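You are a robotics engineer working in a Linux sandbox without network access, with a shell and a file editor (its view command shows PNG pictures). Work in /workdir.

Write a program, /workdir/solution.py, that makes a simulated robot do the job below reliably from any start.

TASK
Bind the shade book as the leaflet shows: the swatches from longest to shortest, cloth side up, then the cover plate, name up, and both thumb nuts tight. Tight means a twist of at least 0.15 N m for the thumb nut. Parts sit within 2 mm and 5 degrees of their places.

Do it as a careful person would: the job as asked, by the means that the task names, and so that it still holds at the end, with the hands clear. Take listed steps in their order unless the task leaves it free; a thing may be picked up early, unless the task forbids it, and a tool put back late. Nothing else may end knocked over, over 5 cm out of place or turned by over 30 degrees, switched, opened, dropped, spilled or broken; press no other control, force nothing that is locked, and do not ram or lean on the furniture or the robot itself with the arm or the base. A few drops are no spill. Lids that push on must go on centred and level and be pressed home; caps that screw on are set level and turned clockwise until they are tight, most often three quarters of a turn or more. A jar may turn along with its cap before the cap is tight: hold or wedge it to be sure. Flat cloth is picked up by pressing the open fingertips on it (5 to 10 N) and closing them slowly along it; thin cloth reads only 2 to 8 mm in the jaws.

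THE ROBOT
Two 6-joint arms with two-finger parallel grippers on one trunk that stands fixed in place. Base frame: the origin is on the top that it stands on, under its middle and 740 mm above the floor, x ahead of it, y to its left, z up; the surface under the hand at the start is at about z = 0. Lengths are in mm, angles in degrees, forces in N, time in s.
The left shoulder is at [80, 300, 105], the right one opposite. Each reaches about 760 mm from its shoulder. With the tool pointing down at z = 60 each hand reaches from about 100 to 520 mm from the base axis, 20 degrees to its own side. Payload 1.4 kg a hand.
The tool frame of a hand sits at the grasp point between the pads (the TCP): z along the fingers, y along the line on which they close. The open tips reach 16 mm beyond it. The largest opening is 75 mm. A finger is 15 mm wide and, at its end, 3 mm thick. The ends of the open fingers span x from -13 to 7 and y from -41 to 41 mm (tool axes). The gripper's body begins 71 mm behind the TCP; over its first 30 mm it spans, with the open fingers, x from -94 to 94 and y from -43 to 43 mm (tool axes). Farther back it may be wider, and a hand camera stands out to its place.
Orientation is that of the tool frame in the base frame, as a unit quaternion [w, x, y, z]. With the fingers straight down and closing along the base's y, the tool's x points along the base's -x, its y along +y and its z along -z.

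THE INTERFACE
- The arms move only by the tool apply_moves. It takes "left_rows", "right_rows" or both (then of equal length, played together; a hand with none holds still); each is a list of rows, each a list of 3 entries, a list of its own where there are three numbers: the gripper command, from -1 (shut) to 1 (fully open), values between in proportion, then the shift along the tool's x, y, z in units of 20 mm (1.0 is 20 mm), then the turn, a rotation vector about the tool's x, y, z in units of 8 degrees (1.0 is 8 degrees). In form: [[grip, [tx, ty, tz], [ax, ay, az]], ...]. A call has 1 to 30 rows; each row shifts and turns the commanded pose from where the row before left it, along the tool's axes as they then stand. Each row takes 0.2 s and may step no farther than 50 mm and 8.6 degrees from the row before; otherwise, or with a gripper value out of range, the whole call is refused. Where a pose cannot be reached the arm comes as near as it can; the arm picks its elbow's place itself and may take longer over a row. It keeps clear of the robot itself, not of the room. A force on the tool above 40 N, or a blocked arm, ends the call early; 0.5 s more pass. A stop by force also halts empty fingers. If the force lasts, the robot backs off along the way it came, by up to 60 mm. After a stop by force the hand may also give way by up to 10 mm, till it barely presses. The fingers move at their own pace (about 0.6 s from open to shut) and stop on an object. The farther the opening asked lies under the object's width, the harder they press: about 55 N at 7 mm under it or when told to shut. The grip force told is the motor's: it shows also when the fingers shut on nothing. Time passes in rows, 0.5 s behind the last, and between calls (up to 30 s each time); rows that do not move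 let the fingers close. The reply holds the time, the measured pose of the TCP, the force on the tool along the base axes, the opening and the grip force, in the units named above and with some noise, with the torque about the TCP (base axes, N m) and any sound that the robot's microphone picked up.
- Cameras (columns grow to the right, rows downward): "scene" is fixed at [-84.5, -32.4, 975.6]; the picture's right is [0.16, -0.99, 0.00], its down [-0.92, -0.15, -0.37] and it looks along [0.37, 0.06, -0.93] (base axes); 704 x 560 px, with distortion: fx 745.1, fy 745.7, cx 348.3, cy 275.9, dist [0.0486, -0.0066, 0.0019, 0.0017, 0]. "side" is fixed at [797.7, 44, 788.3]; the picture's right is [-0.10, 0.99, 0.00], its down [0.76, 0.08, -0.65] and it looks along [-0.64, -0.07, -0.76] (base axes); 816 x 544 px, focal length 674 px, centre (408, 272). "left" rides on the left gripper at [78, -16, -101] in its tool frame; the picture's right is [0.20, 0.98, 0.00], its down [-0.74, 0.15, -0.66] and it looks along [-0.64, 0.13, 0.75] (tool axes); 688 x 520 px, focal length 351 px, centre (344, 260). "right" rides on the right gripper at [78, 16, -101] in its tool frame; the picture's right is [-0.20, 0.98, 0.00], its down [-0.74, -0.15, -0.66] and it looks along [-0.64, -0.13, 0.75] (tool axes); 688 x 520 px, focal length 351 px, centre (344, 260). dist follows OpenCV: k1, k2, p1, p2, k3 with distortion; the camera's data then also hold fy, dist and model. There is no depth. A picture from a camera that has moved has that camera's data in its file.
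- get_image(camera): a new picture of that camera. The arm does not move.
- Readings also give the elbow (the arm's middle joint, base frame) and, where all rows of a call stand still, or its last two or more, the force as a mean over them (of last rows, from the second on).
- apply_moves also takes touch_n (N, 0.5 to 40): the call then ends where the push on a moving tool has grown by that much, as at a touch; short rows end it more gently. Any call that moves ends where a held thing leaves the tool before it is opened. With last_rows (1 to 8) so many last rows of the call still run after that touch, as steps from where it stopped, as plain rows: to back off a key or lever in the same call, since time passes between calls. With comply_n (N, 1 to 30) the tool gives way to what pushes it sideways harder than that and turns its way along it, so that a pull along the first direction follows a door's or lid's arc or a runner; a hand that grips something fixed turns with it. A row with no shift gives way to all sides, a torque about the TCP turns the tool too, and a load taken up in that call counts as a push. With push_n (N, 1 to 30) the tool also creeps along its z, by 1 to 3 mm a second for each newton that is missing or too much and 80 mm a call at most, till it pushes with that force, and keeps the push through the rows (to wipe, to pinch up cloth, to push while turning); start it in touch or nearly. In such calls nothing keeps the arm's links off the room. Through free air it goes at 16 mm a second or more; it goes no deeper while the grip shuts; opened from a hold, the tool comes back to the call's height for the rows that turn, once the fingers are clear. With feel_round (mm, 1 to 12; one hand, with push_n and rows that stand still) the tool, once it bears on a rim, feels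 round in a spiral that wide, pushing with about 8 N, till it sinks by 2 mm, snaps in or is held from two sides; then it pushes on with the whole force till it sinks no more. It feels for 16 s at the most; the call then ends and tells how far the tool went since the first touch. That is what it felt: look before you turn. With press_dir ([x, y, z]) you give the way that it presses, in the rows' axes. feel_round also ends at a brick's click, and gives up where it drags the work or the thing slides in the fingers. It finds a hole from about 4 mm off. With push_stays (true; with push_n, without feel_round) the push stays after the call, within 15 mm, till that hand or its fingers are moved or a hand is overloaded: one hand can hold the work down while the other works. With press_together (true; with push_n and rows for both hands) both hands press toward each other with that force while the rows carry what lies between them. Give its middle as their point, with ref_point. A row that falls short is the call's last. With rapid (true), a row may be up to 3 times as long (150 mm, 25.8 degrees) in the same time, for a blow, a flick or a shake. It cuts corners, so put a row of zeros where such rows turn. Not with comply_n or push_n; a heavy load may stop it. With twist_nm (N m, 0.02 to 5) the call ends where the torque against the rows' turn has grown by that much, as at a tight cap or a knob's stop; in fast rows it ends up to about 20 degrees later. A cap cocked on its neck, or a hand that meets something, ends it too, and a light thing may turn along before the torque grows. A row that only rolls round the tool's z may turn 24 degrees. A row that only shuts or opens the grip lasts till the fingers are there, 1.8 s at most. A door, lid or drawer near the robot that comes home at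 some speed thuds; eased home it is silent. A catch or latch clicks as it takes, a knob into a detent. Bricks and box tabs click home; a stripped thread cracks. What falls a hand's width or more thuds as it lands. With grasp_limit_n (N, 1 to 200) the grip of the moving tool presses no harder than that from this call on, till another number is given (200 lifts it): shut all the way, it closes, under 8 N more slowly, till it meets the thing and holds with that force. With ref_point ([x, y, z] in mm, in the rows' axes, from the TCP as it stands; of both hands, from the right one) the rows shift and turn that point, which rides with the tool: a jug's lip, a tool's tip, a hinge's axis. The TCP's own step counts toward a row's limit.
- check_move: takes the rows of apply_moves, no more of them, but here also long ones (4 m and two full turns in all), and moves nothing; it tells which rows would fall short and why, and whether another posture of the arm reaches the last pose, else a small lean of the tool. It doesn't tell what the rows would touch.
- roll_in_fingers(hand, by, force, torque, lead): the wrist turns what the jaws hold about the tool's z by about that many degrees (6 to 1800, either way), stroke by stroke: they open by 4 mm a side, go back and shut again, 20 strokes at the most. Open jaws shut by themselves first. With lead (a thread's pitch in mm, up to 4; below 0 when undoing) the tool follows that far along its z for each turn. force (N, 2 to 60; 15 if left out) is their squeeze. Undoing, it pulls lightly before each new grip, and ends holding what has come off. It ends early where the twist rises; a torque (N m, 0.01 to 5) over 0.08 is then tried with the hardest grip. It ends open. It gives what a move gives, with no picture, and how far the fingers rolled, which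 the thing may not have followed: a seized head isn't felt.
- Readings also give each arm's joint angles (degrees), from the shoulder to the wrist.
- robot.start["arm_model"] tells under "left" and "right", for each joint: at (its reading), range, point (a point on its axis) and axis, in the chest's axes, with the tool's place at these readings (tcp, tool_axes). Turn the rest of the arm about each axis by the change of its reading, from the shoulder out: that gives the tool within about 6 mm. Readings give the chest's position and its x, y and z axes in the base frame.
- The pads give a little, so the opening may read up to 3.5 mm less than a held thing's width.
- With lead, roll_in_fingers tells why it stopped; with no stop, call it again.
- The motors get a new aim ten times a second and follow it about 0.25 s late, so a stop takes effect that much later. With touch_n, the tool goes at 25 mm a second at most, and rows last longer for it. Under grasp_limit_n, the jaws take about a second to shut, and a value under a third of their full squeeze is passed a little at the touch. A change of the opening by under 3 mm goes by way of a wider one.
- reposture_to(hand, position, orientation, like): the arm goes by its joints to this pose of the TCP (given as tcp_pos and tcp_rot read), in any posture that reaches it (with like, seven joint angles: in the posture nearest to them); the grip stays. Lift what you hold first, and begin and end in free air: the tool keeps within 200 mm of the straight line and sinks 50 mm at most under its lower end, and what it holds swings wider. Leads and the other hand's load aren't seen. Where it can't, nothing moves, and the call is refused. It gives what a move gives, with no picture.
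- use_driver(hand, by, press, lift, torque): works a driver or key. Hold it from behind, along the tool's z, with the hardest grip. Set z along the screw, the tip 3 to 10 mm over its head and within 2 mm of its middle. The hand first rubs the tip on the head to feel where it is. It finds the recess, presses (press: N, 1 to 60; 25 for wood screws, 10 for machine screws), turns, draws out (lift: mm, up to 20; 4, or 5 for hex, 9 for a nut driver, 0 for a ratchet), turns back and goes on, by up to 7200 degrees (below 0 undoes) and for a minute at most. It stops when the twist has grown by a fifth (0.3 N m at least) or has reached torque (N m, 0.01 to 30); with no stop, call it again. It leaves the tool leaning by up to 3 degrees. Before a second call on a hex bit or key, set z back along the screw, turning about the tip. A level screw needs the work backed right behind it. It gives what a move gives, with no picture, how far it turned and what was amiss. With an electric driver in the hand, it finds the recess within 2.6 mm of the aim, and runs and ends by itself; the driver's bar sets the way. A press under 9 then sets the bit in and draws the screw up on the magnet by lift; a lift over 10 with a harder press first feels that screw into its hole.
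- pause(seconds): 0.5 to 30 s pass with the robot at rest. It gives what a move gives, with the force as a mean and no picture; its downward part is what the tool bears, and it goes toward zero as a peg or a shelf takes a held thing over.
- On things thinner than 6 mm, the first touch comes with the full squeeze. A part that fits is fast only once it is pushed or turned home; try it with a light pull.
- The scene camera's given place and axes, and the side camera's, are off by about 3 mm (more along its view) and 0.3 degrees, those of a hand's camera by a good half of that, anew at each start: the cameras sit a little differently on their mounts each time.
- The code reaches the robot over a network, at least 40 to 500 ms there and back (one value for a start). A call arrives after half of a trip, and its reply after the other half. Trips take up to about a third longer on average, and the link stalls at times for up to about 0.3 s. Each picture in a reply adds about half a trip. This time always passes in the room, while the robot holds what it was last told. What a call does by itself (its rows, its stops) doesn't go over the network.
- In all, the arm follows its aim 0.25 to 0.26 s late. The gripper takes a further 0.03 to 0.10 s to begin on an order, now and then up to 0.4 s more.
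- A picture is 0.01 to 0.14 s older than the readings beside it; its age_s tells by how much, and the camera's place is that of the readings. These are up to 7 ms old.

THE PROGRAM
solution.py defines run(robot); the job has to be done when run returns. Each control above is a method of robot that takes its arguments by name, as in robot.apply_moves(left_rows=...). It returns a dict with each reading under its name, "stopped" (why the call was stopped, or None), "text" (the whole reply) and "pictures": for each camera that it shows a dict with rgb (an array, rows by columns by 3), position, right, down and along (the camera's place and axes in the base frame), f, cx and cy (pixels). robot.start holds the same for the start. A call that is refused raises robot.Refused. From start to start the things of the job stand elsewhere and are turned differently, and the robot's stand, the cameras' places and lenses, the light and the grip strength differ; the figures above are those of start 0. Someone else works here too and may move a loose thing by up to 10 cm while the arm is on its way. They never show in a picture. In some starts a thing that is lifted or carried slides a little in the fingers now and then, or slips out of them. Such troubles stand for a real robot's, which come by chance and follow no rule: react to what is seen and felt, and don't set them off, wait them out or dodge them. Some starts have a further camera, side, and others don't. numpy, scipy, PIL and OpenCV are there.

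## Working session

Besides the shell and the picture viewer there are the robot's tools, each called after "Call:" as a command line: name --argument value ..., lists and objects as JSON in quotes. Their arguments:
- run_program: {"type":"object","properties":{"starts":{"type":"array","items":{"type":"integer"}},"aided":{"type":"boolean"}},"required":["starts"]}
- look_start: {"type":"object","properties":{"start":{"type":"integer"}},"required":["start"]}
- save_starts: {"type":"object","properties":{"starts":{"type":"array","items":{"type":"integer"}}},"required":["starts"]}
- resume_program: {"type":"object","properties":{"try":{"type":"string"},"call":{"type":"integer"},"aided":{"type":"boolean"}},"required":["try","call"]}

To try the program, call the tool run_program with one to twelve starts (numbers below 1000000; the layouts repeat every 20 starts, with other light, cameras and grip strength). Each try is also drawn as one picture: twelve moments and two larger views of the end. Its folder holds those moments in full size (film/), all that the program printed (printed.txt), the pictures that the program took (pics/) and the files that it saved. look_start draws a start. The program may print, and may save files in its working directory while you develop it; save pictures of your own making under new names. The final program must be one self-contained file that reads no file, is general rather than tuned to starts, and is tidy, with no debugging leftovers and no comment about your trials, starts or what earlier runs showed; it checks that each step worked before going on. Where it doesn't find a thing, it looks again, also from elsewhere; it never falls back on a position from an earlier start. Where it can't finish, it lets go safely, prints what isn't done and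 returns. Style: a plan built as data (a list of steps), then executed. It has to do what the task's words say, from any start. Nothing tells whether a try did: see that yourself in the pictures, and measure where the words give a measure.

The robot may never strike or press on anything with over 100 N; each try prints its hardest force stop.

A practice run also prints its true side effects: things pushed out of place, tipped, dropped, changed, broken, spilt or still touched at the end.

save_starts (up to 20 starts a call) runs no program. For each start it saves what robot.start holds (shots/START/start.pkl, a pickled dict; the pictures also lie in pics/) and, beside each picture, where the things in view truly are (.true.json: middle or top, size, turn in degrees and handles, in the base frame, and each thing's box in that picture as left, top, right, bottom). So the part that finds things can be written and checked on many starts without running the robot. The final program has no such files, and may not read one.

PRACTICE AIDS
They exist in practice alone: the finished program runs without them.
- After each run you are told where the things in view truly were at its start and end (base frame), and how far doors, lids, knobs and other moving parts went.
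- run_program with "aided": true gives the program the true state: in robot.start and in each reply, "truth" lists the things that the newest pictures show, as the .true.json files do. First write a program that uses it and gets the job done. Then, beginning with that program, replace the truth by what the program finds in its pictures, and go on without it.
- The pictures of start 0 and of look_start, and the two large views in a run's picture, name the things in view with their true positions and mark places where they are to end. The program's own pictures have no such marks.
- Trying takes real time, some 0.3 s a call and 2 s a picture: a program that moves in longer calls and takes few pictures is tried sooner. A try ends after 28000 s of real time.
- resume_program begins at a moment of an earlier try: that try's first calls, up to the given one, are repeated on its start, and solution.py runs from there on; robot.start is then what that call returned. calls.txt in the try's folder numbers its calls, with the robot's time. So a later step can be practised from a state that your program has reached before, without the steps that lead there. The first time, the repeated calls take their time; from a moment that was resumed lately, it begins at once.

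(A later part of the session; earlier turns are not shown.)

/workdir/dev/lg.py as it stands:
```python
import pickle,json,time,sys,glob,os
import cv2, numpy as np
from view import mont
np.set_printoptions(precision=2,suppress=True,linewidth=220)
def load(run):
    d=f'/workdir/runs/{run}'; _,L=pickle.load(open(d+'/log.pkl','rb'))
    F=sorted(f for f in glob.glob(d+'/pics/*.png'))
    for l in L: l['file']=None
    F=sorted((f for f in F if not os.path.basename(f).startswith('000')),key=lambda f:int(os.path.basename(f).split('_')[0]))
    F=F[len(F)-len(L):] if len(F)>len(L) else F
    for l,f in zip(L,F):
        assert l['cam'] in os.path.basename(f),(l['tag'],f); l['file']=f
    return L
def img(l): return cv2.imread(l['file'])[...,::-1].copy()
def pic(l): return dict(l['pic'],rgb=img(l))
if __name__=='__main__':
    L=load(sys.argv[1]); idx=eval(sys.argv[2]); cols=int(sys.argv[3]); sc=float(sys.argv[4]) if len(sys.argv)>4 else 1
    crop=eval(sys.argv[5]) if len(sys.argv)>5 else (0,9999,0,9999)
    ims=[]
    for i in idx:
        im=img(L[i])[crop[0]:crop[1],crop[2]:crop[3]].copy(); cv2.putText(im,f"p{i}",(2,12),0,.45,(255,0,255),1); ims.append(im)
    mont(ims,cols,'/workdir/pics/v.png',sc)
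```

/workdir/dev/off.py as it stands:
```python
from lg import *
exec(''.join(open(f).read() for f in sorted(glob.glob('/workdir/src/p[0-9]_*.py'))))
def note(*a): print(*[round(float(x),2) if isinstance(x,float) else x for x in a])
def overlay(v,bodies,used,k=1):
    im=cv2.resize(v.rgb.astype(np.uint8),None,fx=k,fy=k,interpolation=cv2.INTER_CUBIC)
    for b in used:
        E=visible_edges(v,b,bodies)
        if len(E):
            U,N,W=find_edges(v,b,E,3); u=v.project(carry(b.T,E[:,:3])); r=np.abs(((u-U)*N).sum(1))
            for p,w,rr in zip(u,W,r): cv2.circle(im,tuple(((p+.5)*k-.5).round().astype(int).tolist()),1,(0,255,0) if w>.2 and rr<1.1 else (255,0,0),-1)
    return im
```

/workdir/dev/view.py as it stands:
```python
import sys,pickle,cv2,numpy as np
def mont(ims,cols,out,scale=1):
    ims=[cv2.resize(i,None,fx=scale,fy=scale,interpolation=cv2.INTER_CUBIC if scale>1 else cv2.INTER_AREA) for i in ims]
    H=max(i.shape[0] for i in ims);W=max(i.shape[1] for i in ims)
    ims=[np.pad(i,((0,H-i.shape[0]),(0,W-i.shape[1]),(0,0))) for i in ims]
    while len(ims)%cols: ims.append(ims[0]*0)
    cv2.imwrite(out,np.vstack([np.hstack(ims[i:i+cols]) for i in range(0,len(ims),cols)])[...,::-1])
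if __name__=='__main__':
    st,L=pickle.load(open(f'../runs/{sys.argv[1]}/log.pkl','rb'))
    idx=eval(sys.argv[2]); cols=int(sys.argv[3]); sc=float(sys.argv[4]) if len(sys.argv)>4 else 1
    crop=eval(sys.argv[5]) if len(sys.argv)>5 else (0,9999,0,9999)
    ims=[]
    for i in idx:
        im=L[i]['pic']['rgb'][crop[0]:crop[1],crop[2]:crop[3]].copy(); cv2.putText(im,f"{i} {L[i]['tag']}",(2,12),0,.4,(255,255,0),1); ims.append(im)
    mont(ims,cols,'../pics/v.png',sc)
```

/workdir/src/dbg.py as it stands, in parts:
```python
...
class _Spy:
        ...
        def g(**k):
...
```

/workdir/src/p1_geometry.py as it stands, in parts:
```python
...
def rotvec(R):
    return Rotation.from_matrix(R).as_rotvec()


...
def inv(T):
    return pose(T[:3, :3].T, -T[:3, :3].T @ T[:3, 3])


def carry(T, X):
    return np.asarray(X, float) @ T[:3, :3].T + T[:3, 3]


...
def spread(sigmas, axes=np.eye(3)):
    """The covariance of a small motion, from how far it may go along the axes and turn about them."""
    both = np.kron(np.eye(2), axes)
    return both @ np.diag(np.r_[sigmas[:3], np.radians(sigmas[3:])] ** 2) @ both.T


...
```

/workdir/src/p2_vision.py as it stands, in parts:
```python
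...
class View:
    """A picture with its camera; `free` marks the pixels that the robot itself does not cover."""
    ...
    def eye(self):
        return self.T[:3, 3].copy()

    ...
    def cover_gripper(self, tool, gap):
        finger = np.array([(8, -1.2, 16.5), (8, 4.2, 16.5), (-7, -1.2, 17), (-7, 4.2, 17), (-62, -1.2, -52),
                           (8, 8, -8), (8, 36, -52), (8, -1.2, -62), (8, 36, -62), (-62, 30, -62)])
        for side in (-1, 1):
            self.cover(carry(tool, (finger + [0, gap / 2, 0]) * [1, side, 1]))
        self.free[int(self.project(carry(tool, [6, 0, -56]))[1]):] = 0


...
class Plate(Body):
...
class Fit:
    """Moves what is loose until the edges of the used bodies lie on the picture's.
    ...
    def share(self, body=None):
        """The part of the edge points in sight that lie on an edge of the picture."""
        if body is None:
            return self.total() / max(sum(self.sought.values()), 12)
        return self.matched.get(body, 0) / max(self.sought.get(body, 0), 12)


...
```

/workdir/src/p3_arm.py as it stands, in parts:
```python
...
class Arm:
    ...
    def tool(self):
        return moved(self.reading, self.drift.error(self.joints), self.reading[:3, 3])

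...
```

```bash
cd /workdir/dev; cat mv.py | head -20; cat > y7.py <<'EOF'
from lg import *
import re
for run in sorted(glob.glob('../runs/019_*')+glob.glob('../runs/020_*')):
    M,L=pickle.load(open(run+'/log.pkl','rb')); M={m[0]:m for m in M}
    out=[l for l in open(run+'/out.txt') if 'CHECK ' not in l]; last=None; g=None
    for i,l in enumerate(out):
        if 'inspect' in l: last=[float(x) for x in re.findall(r'-?\d+\.?\d*',l.split('inspect')[1])][-6:]
        if 'put back' in l or 'placed' in l: last=None
        if ' grasp ' in l: g=l.split('grasp')[1].strip()
        if 'closing' in l and last and abs(last[3])>12:
            n=int(re.match(r'\[(\d+)',l).group(1)); side='left' if 'left' in g else 'right'
            print(run[-11:],n,np.array(last[2:5]),g[:70],l.split('closing')[1].strip(),'gap',M[n+1][3][side+'_finger_gap'] if n+1 in M else None,'F',M[n][3][side+'_ft_force'][2],'|',out[i+1].split(']',1)[1].strip()[:22], out[i+1].split('held')[1][:40].strip() if 'held' in out[i+1] else '')
EOF
python3 y7.py
```

```text
from off import *
def moves(run):
    M,L=pickle.load(open(f'/workdir/runs/{run}/log.pkl','rb'))
    return M
def chain(run,side):
    S=pickle.load(open(sorted(glob.glob(f'/workdir/runs/{run}/state_*.pkl'))[0],'rb'))['start']
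    return Chain(S['arm_model'][side],np.array(S['chest position']))
if __name__=='__main__':
    run=sys.argv[1]; a,b=eval(sys.argv[2]); prev={}
    for n,name,k,r in moves(run):
        side='left' if 'left_rows' in k else 'right'
        q=np.array(r[side+'_joint angles'])[Chain.JOINTS]
        if a<=n<=b:
            print(n,side[0],len(k.get(side+'_rows',[])),round(r['t'],1),np.array(r[side+'_tcp_pos']),'q',q,'dq',q-prev.get(side,q),'F',np.array(r[side+'_ft_force']),'M',np.array(r[side+'_ft_torque']),r[side+'_finger_gap'],r['stopped'] or '')
        prev[side]=q
019_start80 52 [24.02 22.45 -0.22] -5.6 left (-8.0, 14) 0.0 (75.0, True, 3.5, 0.0) [-0.95 -0.04 -2.54] gap 54.7 F 1.9 | DROP red 1 1 [348.18   
019_start81 121 [23.02 13.02  0.89] 110.71 right (np.float64(-76.0), 0) 2.5 (66, np.False_, 2, np.float64( [-2.65 -4.81  9.44] gap 60.5 F 10.3 | TROUBLE bind ('green', 
019_start81 135 [22.89 12.94  0.83] 115.42 left (np.float64(-120.0), 14) 2.5 (66, np.False_, 3.5, np.float [-0.58  0.03  4.1 ] gap 54.5 F 11.5 | look l  [248.2  52.5   0.86 [-120.7   -0.4   13.4] 12.2 gap 54
019_start82 87 [ 28.57 -30.79   0.07] 129.75 left (-8.0, 0) -2.5 (66, False, -2, np.float64(0.78902628329585 [0.83 4.16 2.78] gap 60.8 F 3.6 | TROUBLE bind ('green', 
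019_start82 99 [ 28.7  -30.6    0.09] 137.36 left (np.float64(-32.0), 14) -2.5 (66, False, -1, np.float64(1. [-1.4   2.53  2.62] gap 0.0 F 6.1 | TROUBLE bind ('green', 
019_start82 112 [ 28.15 -29.46  -0.02] 147.0 left (14.0, 0) -2.5 (66, False, -2, np.float64(0.612298731069703 [0.32 4.2  2.73] gap 61.1 F 5.0 | TROUBLE bind ('green', 
019_start82 124 [ 28.02 -29.18  -0.04] 155.33 left (np.float64(-54.0), 14) -2.5 (66, np.False_, -1, np.float6 [-1.86  4.36  3.35] gap 1.9 F 6.0 | resync left [ 0.9   3. 
019_start82 144 [ 28.02 -29.18  -0.04] -3.82 left (-8.0, 14) 0.0 (75.0, True, 3.5, 0.0) [ 0.05 -0.98 -0.89] gap 55.0 F 2.6 | TEXT ['stops so far: 3 
019_start84 168 [ 57.26 -34.84  -0.24] 93.89 left (-8.0, 14) 0.0 (75.0, False, 0, 0.0) [ 1.3   1.22 -1.  ] gap 54.6 F 2.3 | look l  [393.6  -1.6   0.94 [-6.6  0.6  9.6] 13.8 gap 54.6
019_start84 240 [ 33.9  -48.76   0.06] -5.59 right (-8.0, 14) 0.0 (75.0, True, 3.5, 0.0) [-1.21 -0.38 -2.19] gap 54.9 F 1.5 | DROP cover 3 16 [ 410. 
019_start85 147 [30.88 33.12  0.95] 109.34 right (np.float64(-54.0), 14) 2.5 (66, np.False_, 1, np.float64 [-0.17 -4.45  5.77] gap 60.5 F 5.2 | TROUBLE bind ('yellow' 
019_start85 166 [30.59 32.99  0.94] 118.47 right (-8.0, 0) 2.5 (66, False, 0, np.float64(1.524725484912757 [ 0.01 -2.8   3.62] gap 0.0 F 3.1 | TROUBLE bind ('yellow' 
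019_start85 196 [30.83 33.41  0.8 ] 168.62 right (np.float64(-76.0), 0) 2.5 (66, np.False_, -2, np.float64 [-0.31 -2.85  2.53] gap 0.0 F 3.7 | TEXT ['stops so far: 1 
019_start85 214 [29.56 33.91  0.16] 167.13 right (np.float64(-32.0), 14) 2.5 (66, False, -2, np.float64(1. [-0.79 -4.15  2.95] gap 60.8 F 5.3 | TROUBLE bind ('yellow' 
019_start85 235 [31.05 34.18  0.43] 153.89 right (np.float64(-76.0), 23) 2.5 (66, np.False_, 1, np.float64 [ 2.6  -0.91  4.52] gap 54.5 F 8.8 | TEXT ['stops so far: 1 
019_start87 90 [ 27.72 -23.41  -0.16] 36.66 left (14.0, 26) -2.5 (66, True, 2, np.float64(1.1723853764010421 [-5.13  2.65  4.34] gap 54.5 F 6.4 | look l  [424.5  31.    0.91 [10.2  0.7 13.4] 24.9 gap 54.5
019_start87 186 [ 28.47 -31.39   0.3 ] 134.4 left (-8.0, 0) -2.5 (66, False, -2, np.float64(1.199507768845830 [1.97 3.92 3.4 ] gap 60.9 F 3.6 | TROUBLE bind ('pink',) 
019_start87 201 [ 28.41 -31.34   0.27] 153.09 left (np.float64(-32.0), 14) -2.5 (66, False, -2, np.float64(1. [-1.09  5.46  4.84] gap 60.4 F 4.9 | TROUBLE bind ('pink',) 
019_start87 216 [ 28.44 -31.27   0.26] 158.9 left (np.float64(-54.0), 0) -2.5 (66, np.False_, -2, np.float64( [1.42 4.3  3.73] gap 60.4 F 4.3 | TROUBLE bind ('pink',) 
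019_start87 244 [ 28.43 -31.27   0.26] 181.14 left (14.0, 23) -2.5 (66, False, -2, np.float64(1.3106864692195 [-3.85  5.35  4.87] gap 61.2 F 4.5 | TROUBLE bind ('pink',) 
019_start87 258 [ 28.34 -31.26   0.24] 188.51 left (-8.0, 14) -2.5 (66, False, -2, np.float64(1.2088947438807 [-3.68  6.29  4.6 ] gap 60.9 F 5.4 | TROUBLE bind ('pink',) 
019_start87 275 [ 28.29 -31.16   0.2 ] 195.73 left (np.float64(-32.0), 0) -2.5 (66, False, -2, np.float64(1.3 [-1.41  3.56  3.71] gap 60.9 F 2.8 | TROUBLE bind ('pink',) 
019_start87 280 [ 28.29 -31.16   0.2 ] -3.82 left (-8.0, 14) 0.0 (75.0, True, 3.5, 0.0) [-1.49  1.   -2.18] gap 54.8 F 2.4 | TEXT ['stops so far: 1 
020_start48 454 [ 25.48 -23.01  -0.38] 99.36 left -120.0 17 [-120.     -2.5     9.25] 66 False [-1.83  5.67  2.96] gap 54.9 F 8.6 | look l  [174.5 130.9   0.94 [-123.9    0.    11.6] 14.8 gap 54
020_start48 664 [ 26.47 -25.99  -0.62] 125.18 left -8.0 0 [-8.  -2.5 11.7] 66 False [-6.1   4.23  3.67] gap 66.3 F 6.4 | TROUBLE bind ('black', 
020_start48 705 [ 26.35 -25.78  -0.47] 136.61 left 14.0 14 [14.   -2.5  11.67] 66 False [-0.12  4.07  5.17] gap 65.5 F 9.4 | TROUBLE bind ('black', 
020_start48 888 [ 26.77 -26.91  -0.55] 12.82 left -32.0 20 [-32.    0.    9.3] 75.0 True [ 0.41 -0.74 -0.67] gap 54.9 F 0.7 | resync left [-0.06  0. 
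020_start48 930 [28.06 28.92  1.02] 124.84 right -54.0 14 [-54.     2.5   10.67] 66 False [-1.4  -2.62  4.11] gap 54.7 F 4.8 | look r  [364.3  29.    0.94 [-54.9  -0.1  15. ] 13.2 gap 54.7
020_start93 42 [23.88 22.36 -0.31] 95.74 right -164.0 14 [-164.      0.      9.17] 75.0 False [-1.66 -3.86 -2.86] gap 55.4 F 2.2 | TROUBLE bind ('blue',) 
020_start93 82 [18.21 16.59 -3.02] -2.6 left -8.0 17 [-8.    0.    9.25] 75.0 True [-0.96  1.05 -2.51] gap 54.9 F 2.6 | DROP red 0 3 [396.32   
020_start95 34 [23.45 20.89 -0.1 ] 89.56 right -120.0 7 [-120.     0.     8.8] 75.0 False [ 1.97 -0.64 -1.85] gap 54.8 F 0.8 | look r  [169.1 -60.8   0.99 [-118.2    0.     6.2] 7.0 gap 54.
020_start95 135 [ 31.23 -17.26  -7.13] 17.45 left -32.0 14 [-32.    -2.5    9.17] 66 True [-0.53  3.27  0.01] gap 54.7 F -1.0 | look l  [380.7 -14.5   0.94 [-32.4  -0.2   9.7] 13.8 gap 54.7
020_start95 306 [ 20.98 -14.39  -0.02] 121.41 left -98.0 14 [-98.    -2.5   10.67] 66 False [-0.75 -0.02  1.08] gap 54.8 F 4.8 | look l  [219.5  40.7   0.97 [-98.7  -0.8  12.9] 12.3 gap 54.8
020_start95 411 [ 22.87 -14.88   0.64] 120.9 left -98.0 0 [-98.    0.   10.7] 75.0 False [-1.54  1.05  2.  ] gap 12.7 F 5.4 | resync left [ 1.5   1. 
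020_start95 431 [ 22.31 -14.17   0.62] 135.9 left -98.0 14 [-98.     0.    10.67] 75.0 False [3.97 1.08 2.94] gap 54.7 F 9.1 | STOP apply_moves stopp thing left the tool; the commanded pose
020_start95 441 [ 22.31 -14.17   0.62] -1.98 right -8.0 14 [-8.    0.    9.17] 75.0 True [0.33 0.64 0.02] gap 54.7 F 1.6 | DROP yellow 0 3 [391.1 
020_start95 454 [30.08 15.76  2.21] -1.09 right -8.0 14 [-8.    0.    9.17] 75.0 True [ 0.7  -0.11 -0.13] gap 54.5 F 2.0 | look r  [410.6 -13.8   0.92 [-4.9 -1.2  9.6] 11.9 gap 54.5
020_start95 499 [34.61 30.67 -2.24] 11.87 right -8.0 14 [-8.    2.5   9.17] 66 True [-0.61 -0.12  0.34] gap 54.6 F 6.4 | look r  [408.1 -14.2   0.92 [-7.5  0.2  9.8] 14.3 gap 54.6
020_start95 532 [ 31.22 -26.17   1.73] 11.78 left -32.0 14 [-32.    -2.5    9.17] 66 True [2.03 1.67 1.44] gap 54.7 F 1.3 | resync left [ 0.55 -0. 
020_start95 598 [32.17 30.68 -0.34] 27.6 right 14.0 14 [14.    2.5   8.17] 66 True [-3.11 -6.38 10.25] gap 65.6 F 13.8 | TROUBLE bind ('cover', 
020_start96 99 [ 23.24 -19.65   0.02] 95.9 left -142.0 17 [-142.     -2.5     9.25] 66 False [-0.22  1.36 -0.86] gap 55.9 F -0.6 | look l  [165.   84.    0.56 [-139.7    1.4    5.5] 7.4 gap 55.
020_start96 571 [ 24.58 -22.61  -0.23] -3.77 left -8.0 14 [-8.    0.    9.17] 75.0 True [-1.69 -0.1  -0.88] gap 54.9 F 1.8 | DROP black 0 3 [395.35 
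020_start97 153 [ 26.15 -22.75   0.89] 84.47 left -98.0 14 [-98.    -2.5    9.17] 66 False [-1.52  3.28  1.74] gap 54.7 F 5.3 | look l  [312.4  23.2   0.99 [-97.9   0.2  11.6] 13.3 gap 54.7
020_start97 416 [ 20.76 -14.57  -0.11] 127.91 left -98.0 0 [-98.   -2.5  10.7] 66 False [-1.    4.29  2.5 ] gap 54.8 F 3.2 | look l  [223.5  36.7 1 0.98 [-99.5  -0.4  14. ] -1.4 gap 54.8
020_start97 462 [33.19 13.58  0.07] -1.04 right -8.0 14 [-8.    0.    9.17] 75.0 True [-3.53 -2.69  0.02] gap 54.3 F 0.8 | resync right [ 0.07  0 
020_start97 694 [32.14 42.77 -0.6 ] -3.81 left -8.0 14 [-8.    0.    9.17] 75.0 True [-0.98  1.12 -1.56] gap 54.6 F 1.8 | resync left [ 0.03 -0. 
020_start97 734 [ 31.96 -31.82  -1.98] 31.55 left 14.0 35 [14.   -2.5   8.87] 66 True [ 0.44 -0.22  0.73] gap 54.7 F 3.3 | look l  [425.  -21.3   0.87 [16.1 -0.2 10.5] 35.0 gap 54.7
020_start97 798 [27.92 29.4  -0.19] 209.78 right 14.0 32 [14.    2.5  11.54] 66 False [-0.75  0.49  2.29] gap 54.5 F 5.9 | look r  [406.7 -89.4   0.9 [14.1 -0.1 14.8] 32.5 gap 54.5
```

```bash
cd /workdir/dev; cat > y8.py <<'EOF'
from lg import *
import re
num=lambda s:[float(x) for x in re.findall(r'-?\d+\.?\d*',s)]
for run in sorted(glob.glob('../runs/'+sys.argv[1]+'_*')):
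    M,L=pickle.load(open(run+'/log.pkl','rb')); M={m[0]:m for m in M}
    out=[l for l in open(run+'/out.txt') if 'CHECK ' not in l]; last=None; d=None; done=None; seen={}
    for i,l in enumerate(out):
        if ' spot ' in l: name=l.split()[2]
        if '  drag ' in l: d=num(l.split('drag')[1])
        if 'dragged' in l:
            n=int(re.match(r'\[(\d+)',l).group(1)); side='left' if 'left_rows' in M[n][2] else 'right'; done=(n,name,last,d,num(l.split('dragged')[1]),M[n][3][side+'_ft_force'],side)
        if 'inspect' in l:
            last=np.array(num(l.split('inspect')[1])[-6:])
            if done:
                n,nm,a,d,e,F,side=done; seen[nm]=seen.get(nm,0)+1
                if seen[nm]<4: print(run[-2:],n,nm,side[0],'at',a[:5].round(0),'plan',d[0]*5,round(d[1]),'moved',(last-a)[:2].round(0),'now',last[3:].round(0),'lag',e,'F',F)
                done=None
EOF
python3 y8.py 020
```

```text
48 28 blue l at [414.  50.  26.  -0.  -0.] plan 135.0 -179 moved [-116.  -18.] now [14. -0.  3.] lag [13.49, -11.53, 3.26] F [4.5, -3.7, 5.2]
48 41 blue l at [298.  32.  24.  14.  -0.] plan 30.0 32 moved [18.  3.] now [17.  0.  0.] lag [-5.58, -5.98, 0.5] F [-3.5, 2.8, 1.4]
48 56 blue l at [316.  34.  23.  17.   0.] plan 50.0 149 moved [-33.  18.] now [  3. -10.   1.] lag [11.57, -17.3, 1.53] F [3.1, -2.7, 5.3]
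48 162 green l at [425. 124.  27. -26.   0.] plan 70.0 180 moved [-8. -1.] now [-26.  -0.   1.] lag [17.5, -2.82, -0.21] F [6.0, 1.0, 3.9]
48 174 green l at [417. 123.  27. -26.  -0.] plan 135.0 -179 moved [-18.  -3.] now [-28.  -0.   1.] lag [11.52, -1.88, -3.02] F [4.4, -1.3, 2.1]
48 184 green l at [399. 120.  28. -28.  -0.] plan 50.0 1 moved [2. 0.] now [-28.  -0.   1.] lag [-20.33, 8.8, -5.26] F [-7.4, 2.1, 3.9]
48 497 black l at [412. 125.  28. -29.   0.] plan 175.0 -180 moved [-17.  -1.] now [-29.  -0.   1.] lag [3.9, 0.58, -8.02] F [2.5, -1.8, 0.8]
48 506 black l at [396. 123.  28. -29.  -0.] plan 80.0 1 moved [ 7. -0.] now [-30.  -0.   1.] lag [-16.51, 10.17, -6.84] F [-7.8, 2.6, 1.6]
48 515 black l at [402. 123.  29. -30.  -0.] plan 135.0 -179 moved [-19.  -2.] now [-31.  -0.   1.] lag [16.49, -0.95, -3.62] F [4.0, -0.7, 2.7]
48 907 yellow l at [422.  41.  28.  30.   1.] plan 30.0 -179 moved [-1. -1.] now [29.  1.  1.] lag [15.0, -4.08, 1.86] F [6.7, -3.8, 2.6]
93 23 blue r at [426. -54.  24.  23.  -0.] plan 100.0 180 moved [-85.  -1.] now [22. -0. -0.] lag [9.02, -0.64, 0.24] F [4.9, 1.0, 4.1]
93 32 blue r at [341. -55.  24.  22.  -0.] plan 30.0 -151 moved [-5. -1.] now [22. -0. -0.] lag [10.22, 5.03, -1.37] F [3.7, 3.1, 1.9]
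93 99 red l at [405.  34.  27.  -0.  -0.] plan 45.0 29 moved [25. -6.] now [-0. -0. -0.] lag [-4.28, -4.9, -2.87] F [-5.4, 3.3, 1.0]
93 108 red l at [430.  27.  26.  -0.  -0.] plan 30.0 0 moved [28.  0.] now [-0. -0. -0.] lag [-3.48, 1.89, -2.97] F [-5.0, 1.6, 2.0]
94 24 blue r at [411. -58.  24.  23.  -0.] plan 135.0 180 moved [-127.   -1.] now [22. -0. -1.] lag [5.97, -0.66, -0.92] F [2.9, 1.0, 2.7]
94 34 blue r at [284. -59.  24.  22.  -0.] plan 30.0 177 moved [-24.  -1.] now [10. -8. -1.] lag [6.05, -2.17, -0.99] F [4.1, 1.5, 3.3]
94 107 red l at [388.  47.  26.   8.   0.] plan 30.0 31 moved [14. 12.] now [-0.  0.  0.] lag [-2.13, -4.79, -1.98] F [-3.9, 2.5, 1.4]
95 22 blue r at [409. -54.  24.  19.  -0.] plan 135.0 -179 moved [-121.    0.] now [21. -0.  0.] lag [11.07, 1.99, 0.94] F [4.1, 1.0, 5.3]
95 81 red l at [424.  34.  28.  -4.   0.] plan 30.0 1 moved [26. -6.] now [-18.  -3.   2.] lag [-5.03, 2.92, -7.53] F [-6.1, 3.2, -0.5]
95 111 red l at [445.  32.  22. -19.  -1.] plan 25.0 -149 moved [-15.  -7.] now [-23.  -0.   0.] lag [4.6, 6.16, -3.23] F [6.5, -2.8, 2.1]
95 125 red l at [430.  25.  25. -23.  -0.] plan 175.0 -180 moved [-164.    2.] now [-17.  -7.   1.] lag [9.86, -0.29, 1.39] F [4.1, -2.5, 4.6]
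95 172 green l at [425.  28.  27. -25.  -0.] plan 70.0 180 moved [-10.   1.] now [-26.  -0.   0.] lag [11.69, -0.29, -1.73] F [5.1, -2.6, 2.4]
95 184 green l at [416.  29.  26. -26.  -0.] plan 175.0 -179 moved [-22.  -2.] now [-27.  -0.   1.] lag [3.85, 1.64, -8.25] F [-0.1, 3.1, 0.0]
95 196 green l at [394.  26.  27. -27.  -0.] plan 135.0 -179 moved [-23.  -0.] now [-27.  -0.   1.] lag [12.72, -3.43, -1.73] F [3.9, -3.2, 3.3]
95 355 black l at [397.  47.  22. -13.   1.] plan 175.0 -178 moved [-23.  -4.] now [-14.   1.   1.] lag [4.7, -0.21, -6.79] F [3.4, -1.4, 0.1]
95 389 black l at [373.  43.  23. -14.   1.] plan 135.0 -179 moved [-22.  -2.] now [-15.  -0.   1.] lag [13.32, -3.01, -2.89] F [3.6, -3.0, 2.5]
95 491 pink r at [399. -62.  28.  32.   0.] plan 135.0 -178 moved [-28.  11.] now [31. -2. 11.] lag [3.65, 0.64, -6.06] F [3.2, 2.4, 0.0]
95 583 cover r at [406. -56.  34.  44.   1.] plan 100.0 -178 moved [-83.  -6.] now [31. -0. -2.] lag [12.6, 3.22, -0.31] F [5.5, 1.1, 4.0]
95 607 cover r at [323. -61.  31.  37.  -1.] plan 30.0 176 moved [-14.  -5.] now [16. -1. -6.] lag [15.72, 3.15, 0.28] F [5.2, 0.4, 5.0]
96 26 blue r at [402.  -1.  26.  22.  -0.] plan 135.0 -180 moved [-121.   -3.] now [22. -0. -0.] lag [11.66, 0.39, 1.82] F [3.7, 0.8, 5.0]
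96 36 blue r at [282.  -4.  24.  22.  -0.] plan 30.0 174 moved [-17.   4.] now [ 4. -9. -0.] lag [12.72, -6.17, -0.52] F [1.7, -6.7, 6.8]
96 79 red l at [413.  81.  28.  -4.   0.] plan 50.0 0 moved [40.  2.] now [-18.   0.  -0.] lag [-6.36, 2.72, -5.87] F [-6.0, 2.6, 1.0]
96 89 red l at [453.  83.  23. -18.   0.] plan 175.0 180 moved [-144.   -3.] now [-20.   0.  -0.] lag [13.69, -3.83, 0.42] F [5.1, 0.0, 4.3]
96 162 green l at [416.  78.  26. -24.   0.] plan 135.0 180 moved [-16.  -2.] now [-25.  -0.   0.] lag [13.76, -0.49, -2.87] F [4.0, -1.2, 2.2]
96 171 green l at [400.  76.  26. -25.  -0.] plan 135.0 -180 moved [-19.  -1.] now [-26.  -0.   1.] lag [13.36, -1.19, -2.32] F [4.3, -0.8, 2.3]
96 180 green l at [381.  75.  26. -26.  -0.] plan 100.0 -179 moved [-13.  -1.] now [-26.  -0.   1.] lag [13.25, 1.16, -1.74] F [5.5, -1.4, 3.2]
96 587 black l at [403.  85.  25. -22.   1.] plan 30.0 -153 moved [-4. -4.] now [-23.   1.  -3.] lag [15.05, 6.92, 0.15] F [6.6, -0.3, 3.3]
96 597 black l at [398.  81.  25. -23.   1.] plan 30.0 -153 moved [-7. -4.] now [-26.   0.  -3.] lag [12.03, 6.18, -0.6] F [5.6, 1.0, 2.4]
96 607 black l at [391.  77.  26. -26.   0.] plan 50.0 178 moved [-6.  1.] now [-26.   1.  -2.] lag [15.12, -2.3, 2.4] F [5.6, -2.7, 3.6]
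97 22 blue r at [409. -62.  24.  22.  -0.] plan 135.0 180 moved [-118.   -1.] now [22. -0. -1.] lag [11.15, -0.05, 1.48] F [4.7, 1.0, 5.8]
97 33 blue r at [291. -63.  24.  22.  -0.] plan 30.0 175 moved [-17.   1.] now [ 4. -8. -1.] lag [10.28, -4.78, -1.58] F [1.3, -5.8, 4.9]
97 87 red l at [404.  34.  27.  -0.   0.] plan 30.0 60 moved [10. 14.] now [9. 0. 0.] lag [-1.03, -7.36, -0.83] F [1.5, -4.3, 3.9]
97 198 black l at [409.  22.  27. -27.   0.] plan 175.0 -180 moved [-18.  -3.] now [-29.  -0.   0.] lag [2.95, 1.09, -8.13] F [2.4, -4.1, 0.5]
97 209 black l at [392.  19.  27. -29.  -0.] plan 135.0 -179 moved [-16.   1.] now [-27.   0.   2.] lag [12.2, 2.8, -3.91] F [3.8, -1.4, 2.1]
97 221 black l at [375.  21.  27. -27.   0.] plan 100.0 -178 moved [-16.   2.] now [-26.  -0.   1.] lag [11.4, 2.75, -4.45] F [4.2, -2.7, 3.0]
97 514 pink r at [397. -59.  33.  48.  -0.] plan 100.0 179 moved [-14.  -1.] now [46. -1. -1.] lag [10.57, 2.12, -2.17] F [4.9, 2.1, 1.5]
97 546 pink r at [383. -59.  33.  46.  -1.] plan 100.0 178 moved [-15.  -2.] now [43. -1. -1.] lag [1.49, -3.43, -6.9] F [3.3, 2.2, 0.3]
97 712 teal l at [426.  23.  29. -34.   0.] plan 175.0 179 moved [-9.  1.] now [-33.   0.  -0.] lag [-1.23, 0.17, -7.83] F [4.8, -3.8, 0.1]
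97 723 teal l at [418.  24.  29. -33.   0.] plan 175.0 180 moved [-14.  -5.] now [-32.  -2.  -6.] lag [-0.82, 0.84, -7.52] F [3.0, -3.4, 0.3]
```

```bash
cd /workdir/runs; grep -v "CHECK \|  look\|hover\|resync" 020_start94/out.txt | cut -c1-150 | sed -n 18,62p;  cd ../dev; python3 lg.py 020_start93 "[11,12,15,16]" 2 1
```

```text
[40|p10|108s] grasp 11.09 right 14.0 17 [14.    0.    9.25] 66 True
[47|p12|124s] closing [-0.61 -1.95 -3.74]
[59|p14|143s] in [ -0.77  -0.2  -12.11] [-1.73  2.26 -0.11]
[63|p14|148s] down [ 0.03 -0.86  7.37] [ 0.01  0.19 -0.25]
[66|p15|150s] placed 0.89 [-0.68 -0.23  0.26] [-0.05 -0.17 -0.11]
[66|p15|150s] book [-0.21 -0.1  -0.  ] -0.1
[66|p15|150s] CHECKPOINT 66 ('bind', 'blue')
[66|p15|150s] grasp -2.6 left -8.0 17 [-8.    0.    9.25] 75.0 True
[72|p17|167s] closing [ 0.28  0.16 -1.84]
[75|p17|176s] DROP red 0 3 [382.34  36.52  94.6 ]
[76|p17|177s] TROUBLE bind ('red',) dropped on purpose
[79|p17|184s] CHECKPOINT 79 clear
[80|p18|184s] spot red [388.08  37.29  28.05] [ 3.68  0.49 -0.97] 4
[80|p18|184s] review pink 0.97 [ 0.34  2.22  0.   -0.   -0.   -0.  ]
[83|p19|194s] inspect 0.92 [386.51  37.58  28.34] [-0.07  0.82 -1.  ]
[83|p19|194s] grasp 89.52 left -76.0 14 [-76.     0.     9.17] 75.0 False
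[95|p21|212s] closing [ 1.21 -4.15  5.2 ]
[97|p21|215s] TROUBLE bind ('red',) the fingers missed the red plate
[99|p21|221s] CHECKPOINT 99 clear
[100|p22|221s] spot red [387.94  46.56  26.46] [7.15 2.55 1.1 ] 9
[103|p23|231s] inspect 0.95 [387.94  46.7   25.73] [7.65 0.11 1.09]
[103|p23|231s]   drag 6 31.49 2.6 7.39
[107|p24|244s] dragged [-2.13 -4.79 -1.98]
[110|p25|250s] spot red [402.42  58.5   26.84] [-2.27  0.71  0.25] 2
[112|p26|259s] inspect 0.93 [402.4   58.94  26.21] [-0.09  0.06  0.25]
[112|p26|259s] grasp 92.41 left -8.0 0 [-8.   0.   9.7] 75.0 False
[116|p27|269s] closing [-1.46  7.74 -1.3 ]
[119|p27|277s] TROUBLE bind ('red',) the fingers missed the red plate
[120|p27|282s] CHECKPOINT 120 clear
[160|p45|410s] spot red [438.01  83.79  27.03] [-2.48  0.56 -0.58] -4
[162|p46|418s] inspect 0.21 [437.37  86.26  24.81] [36.57  1.95 -1.37]
[164|p47|424s] inspect 0.41 [420.6   89.74  35.56] [ 1.02  0.08 -0.19]
[167|p48|433s] inspect 0.0 [438.01  83.79  27.03] [-2.48  0.56 -0.58]
[171|p50|446s] TROUBLE bind ('red',) the red plate is not in sight
[172|p50|452s] CHECKPOINT 172 clear
[212|p68|584s] spot red [434.95  83.56  26.3 ] [-1.32  0.33 -0.37] -2
[214|p69|592s] inspect 0.22 [442.24  85.43  21.73] [35.67  1.21 -0.9 ]
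[216|p70|598s] inspect 0.44 [416.2   90.22  36.03] [ 1.7   0.12 -0.23]
[219|p71|608s] inspect 0.0 [434.95  83.56  26.3 ] [-1.32  0.33 -0.37]
[221|p72|614s] spot red [401.61  95.43  40.47] [33.41  0.38 -0.45] -10
[223|p73|620s] inspect 0.37 [406.62  92.25  33.9 ] [40.55  0.1  -0.27]
[225|p74|627s] inspect 0.47 [406.95  88.65  33.12] [ 1.33  0.2  -0.29]
[228|p75|636s] inspect 0.0 [401.61  95.43  40.47] [33.41  0.38 -0.45]
[230|p76|642s] TROUBLE bind ('red',) the red plate is not in sight
[231|p76|648s] CHECKPOINT 231 clear
```

View /workdir/pics/v.png

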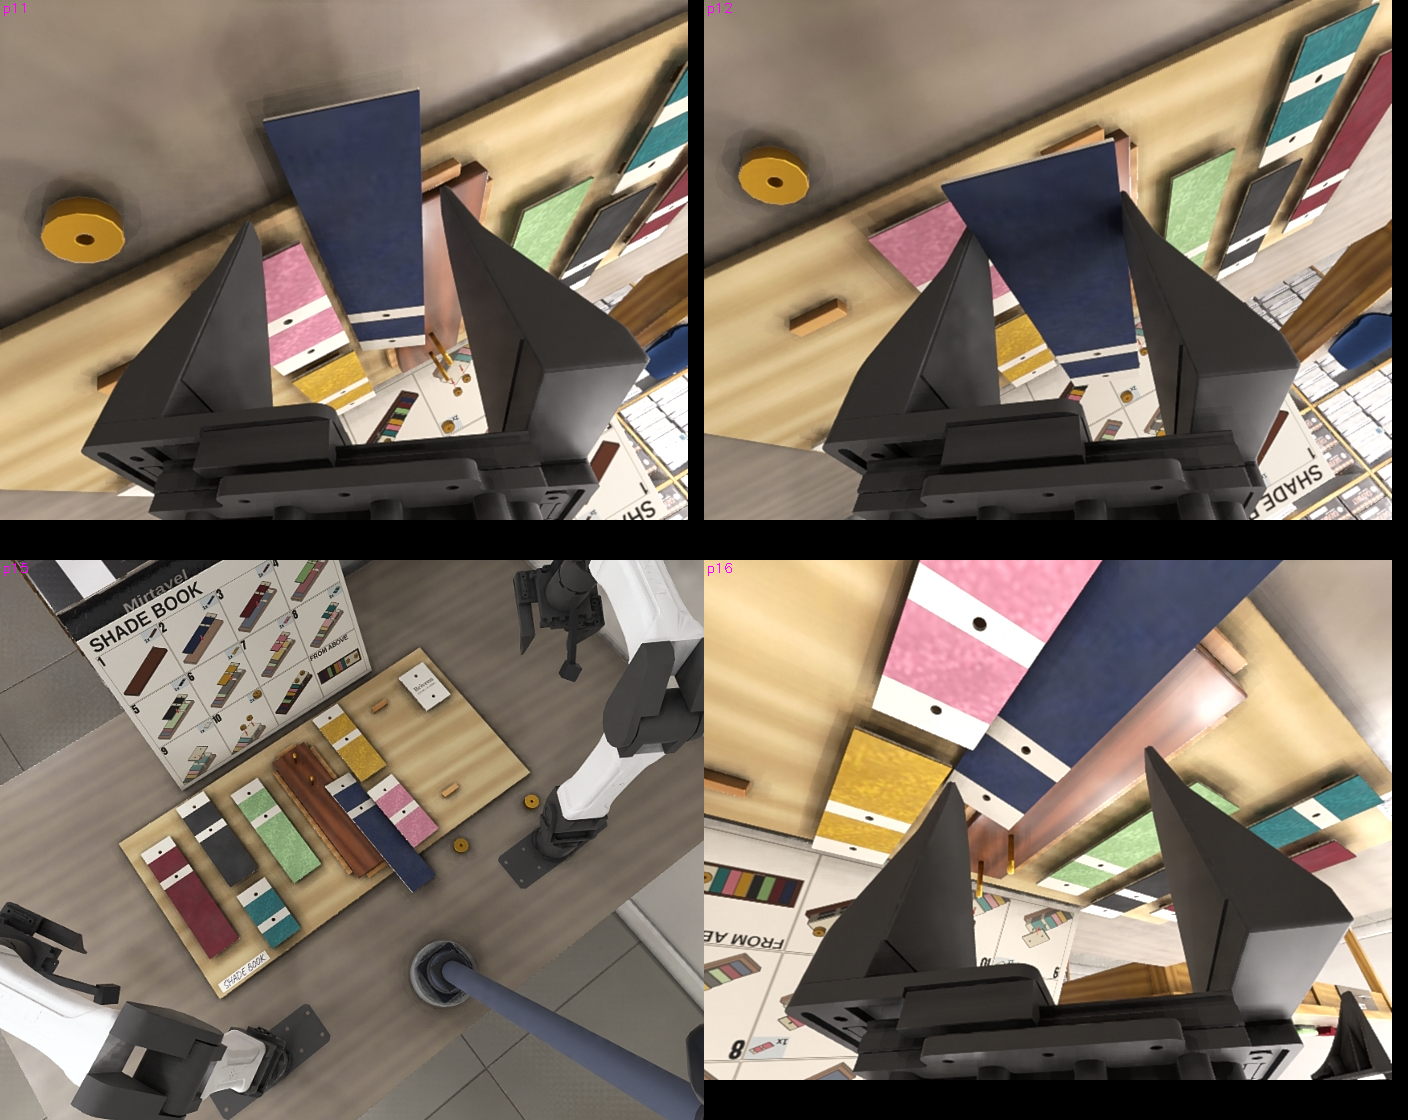

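```bash
cd /workdir/dev; python3 - <<'EOF'
from off import *
L=load('020_start93')
for p in (11,12,13,14,15): print(p,[(t['centre'],t['yaw'],t['tilt']) for t in L[p]['truth'] if t['name'].startswith('blue')],L[p].get('tool',np.eye(4))[:3,3],L[p].get('gap'))
L=load('020_start94')
for p in (26,27,28,46,47): print(p,[(t['name'][:3],t['centre'],t['yaw'],t['tilt']) for t in L[p]['truth'] if t['name'][:3] in('red','gre')])
EOF
cd ../runs; grep -v "CHECK \|  look\|hover\|resync" 020_start93/out.txt | cut -c1-150 | sed -n '/DROP red/,$p' | head -40; cd ../dev; python3 lg.py 020_start94 "[20,21,26,27,28,47]" 3 .8
```

```text
11 [([254.0, -59.0, 23.0], -90.0, 22)] [170.99 -73.13  53.76] 75.0
12 [([252.0, -62.0, 96.0], -87.0, 20)] [169.73 -65.02 100.89] 55.4
13 [([252.0, -62.0, 96.0], -87.0, 20)] [169.89 -65.29 100.89] 55.4
14 [([252.0, -62.0, 96.0], -87.0, 20)] [170.01 -65.41 100.9 ] 55.4
15 [([251.0, -64.0, 22.0], -88.0, 18)] [0. 0. 0.] None
26 [('red', [343.0, 59.0, 25.0], -90.0, 0), ('gre', [359.0, 80.0, 22.0], -90.0, 0)]
27 [('red', [343.0, 59.0, 25.0], -90.0, 0), ('gre', [359.0, 80.0, 22.0], -90.0, 0)]
28 [('red', [342.0, 98.0, 39.0], -90.0, 81), ('gre', [359.0, 95.0, 39.0], -90.0, 81)]
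46 [('red', [342.0, 98.0, 39.0], -90.0, 81), ('gre', [359.0, 95.0, 39.0], -90.0, 81)]
47 [('red', [342.0, 98.0, 39.0], -90.0, 81), ('gre', [359.0, 95.0, 39.0], -90.0, 81)]
[85|p28|242s] DROP red 0 3 [396.32  32.4  101.6 ]
[86|p28|243s] TROUBLE bind ('red',) dropped on purpose
[90|p28|250s] CHECKPOINT 90 clear
[91|p29|250s] spot red [405.24  34.42  26.91] [ 0.5  -0.29  0.41] -1
[93|p30|260s] inspect 0.72 [404.94  33.91  26.53] [-0.04 -0.22  0.47]
[93|p30|260s]   drag 9 29.49 8.35 52.54
[99|p31|276s] dragged [-4.28 -4.9  -2.87]
[102|p32|282s] spot red [430.46  27.89  26.97] [ 1.77  0.59 -0.17] 4
[102|p32|282s] review green 0.97 [ 0.61 -2.88  0.   -0.   -0.    0.  ]
[104|p33|291s] inspect 0.75 [430.33  27.47  26.16] [-0.04 -0.15 -0.08]
[104|p33|291s]   drag 6 -0.08 0.16 15.53
[108|p34|304s] dragged [-3.48  1.89 -2.97]
[111|p35|311s] spot red [457.92  27.78  27.56] [ 0.46 -0.46 -0.03] -1
[113|p36|320s] inspect 0.8 [458.43  27.51  25.91] [-0.14 -0.12 -0.09]
[113|p36|320s] grasp 9.53 left 14.0 20 [14.   0.   9.3] 75.0 True
[120|p37|334s] closing [ 0.5  -1.15 -0.32]
[131|p39|352s] in [ -1.23   0.42 -13.22] [2.28 2.25 0.03]
[133|p39|354s] down [-0.01  0.89  4.97] [0.16 0.04 0.11]
[136|p40|357s] placed 0.48 [ 0.61 -0.26  1.45] [ 0.02 -0.15  0.26]
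[136|p40|357s] TROUBLE bind ('red',) the red plate does not lie in its place
[137|p40|362s] CHECKPOINT 137 clear
[138|p41|362s] spot red [419.86 -15.72  30.19] [-9.5   0.01  0.24] 2
[141|p42|372s] inspect 0.91 [418.91 -16.16  31.09] [-8.54  0.22  0.52]
[141|p42|372s] grasp 94.0 left -8.0 14 [-8.    0.   10.67] 75.0 False
[148|p43|389s] closing [-1.4   2.73 -0.34]
[150|p43|396s] TROUBLE bind ('red',) the fingers missed the red plate
[151|p43|402s] CHECKPOINT 151 clear
[152|p44|402s] spot red [419.54 -16.71  30.27] [-9.64 -0.09  0.16] 2
[152|p44|402s] review pink 0.98 [ 0.2  -4.77  0.   -0.   -0.    0.01]
[155|p45|412s] inspect 0.91 [418.62 -16.95  31.46] [-9.42  0.18  0.33]
[155|p45|412s] grasp 98.81 left -32.0 0 [-32.    0.    9.7] 75.0 False
[163|p46|433s] closing [ 0.93  2.6  -1.73]
[165|p46|439s] TROUBLE bind ('red',) the fingers missed the red plate
[166|p46|445s] CHECKPOINT 166 clear
[167|p47|445s] spot red [419.03 -16.92  30.4 ] [-9.69 -0.15 -0.15] 2
[167|p47|445s] review yellow 0.95 [-0.13 -3.33  0.   -0.   -0.    0.01]
[167|p47|445s] review pink 0.01 [-0.17 -0.05 -0.    0.   -0.   -0.  ]
[170|p48|458s] inspect 0.92 [418.35 -17.07  31.16] [-8.71  0.28  0.1 ]
[170|p48|458s] grasp 108.52 left -98.0 23 [-98.    0.    9.8] 75.0 False
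[177|p49|476s] closing [-0.45  3.34  1.44]
```

View /workdir/pics/v.png

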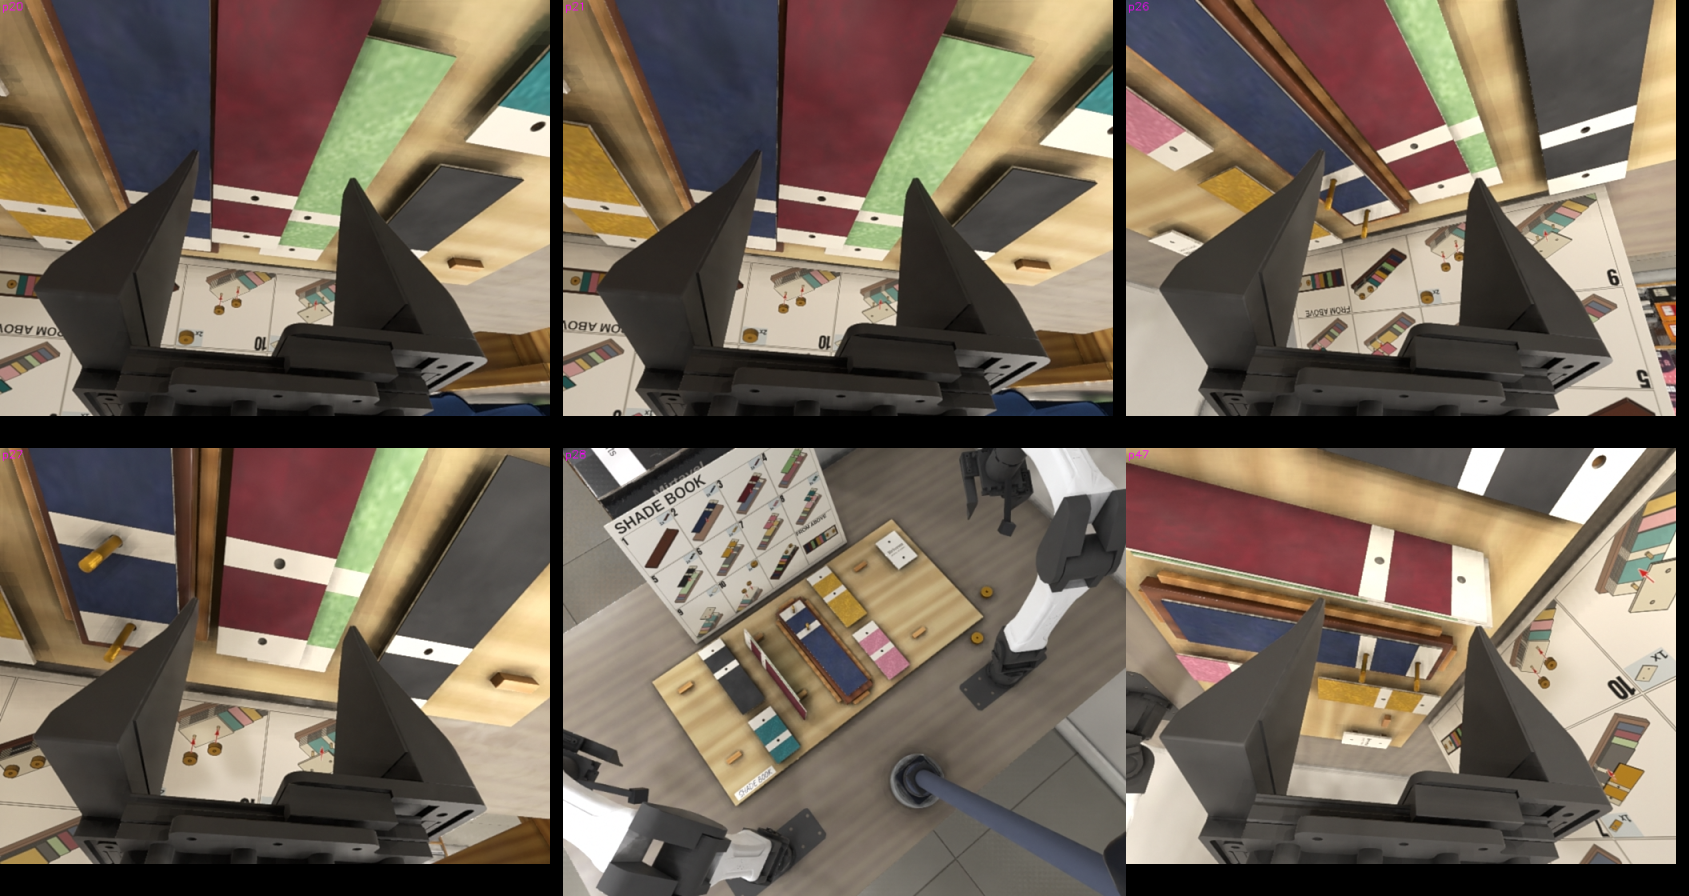

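```bash
cd /workdir/dev; cat > y9.py <<'EOF'
from off import *
ims=[]
for run,p in(('020_start93',12),('020_start96',25)):
    L=load(run); l=L[p]; v=View(pic(l)); v.T=l['T']; tool=l['tool']; v.cover_gripper(tool,l['gap'])
    b=Plate(l['load']); b.T=tool@l['hold']; print(inv(l['hold'])[:3,3],np.degrees(rotvec(b.T[:3,:3])),carry(b.T,[b.middle,0,-1.5]),[(t['centre'],t['yaw'],t['tilt']) for t in L[p]['truth'] if t['name'].startswith(l['load'])])
    ims.append(overlay(v,[],[b]))
    f=Fit(v,[],[b],{b:spread((3,1,3,3,4,2),tool[:3,:3])},(12,8,5,3,2)); print(f.share(),f.step); ims.append(overlay(v,[],[b]))
mont(ims,2,'/workdir/pics/v.png',1)
EOF
python3 y9.py
```

```text
[-165.67    0.1     6.24] [22.81 -0.25 -0.07] [258.43 -62.3   94.07] [([252.0, -62.0, 96.0], -87.0, 20)]
0.2902515732793487 [ 1.18  0.05  0.49 -0.06 -0.01 -0.02]
[-139.66    1.42    5.47] [-18.85  -9.42   2.7 ] [238.75  85.82 102.13] [([241.0, 82.0, 87.0], -85.0, 18)]
0.5620921370118402 [-0.01  0.08 -0.02 -0.    0.    0.  ]
```

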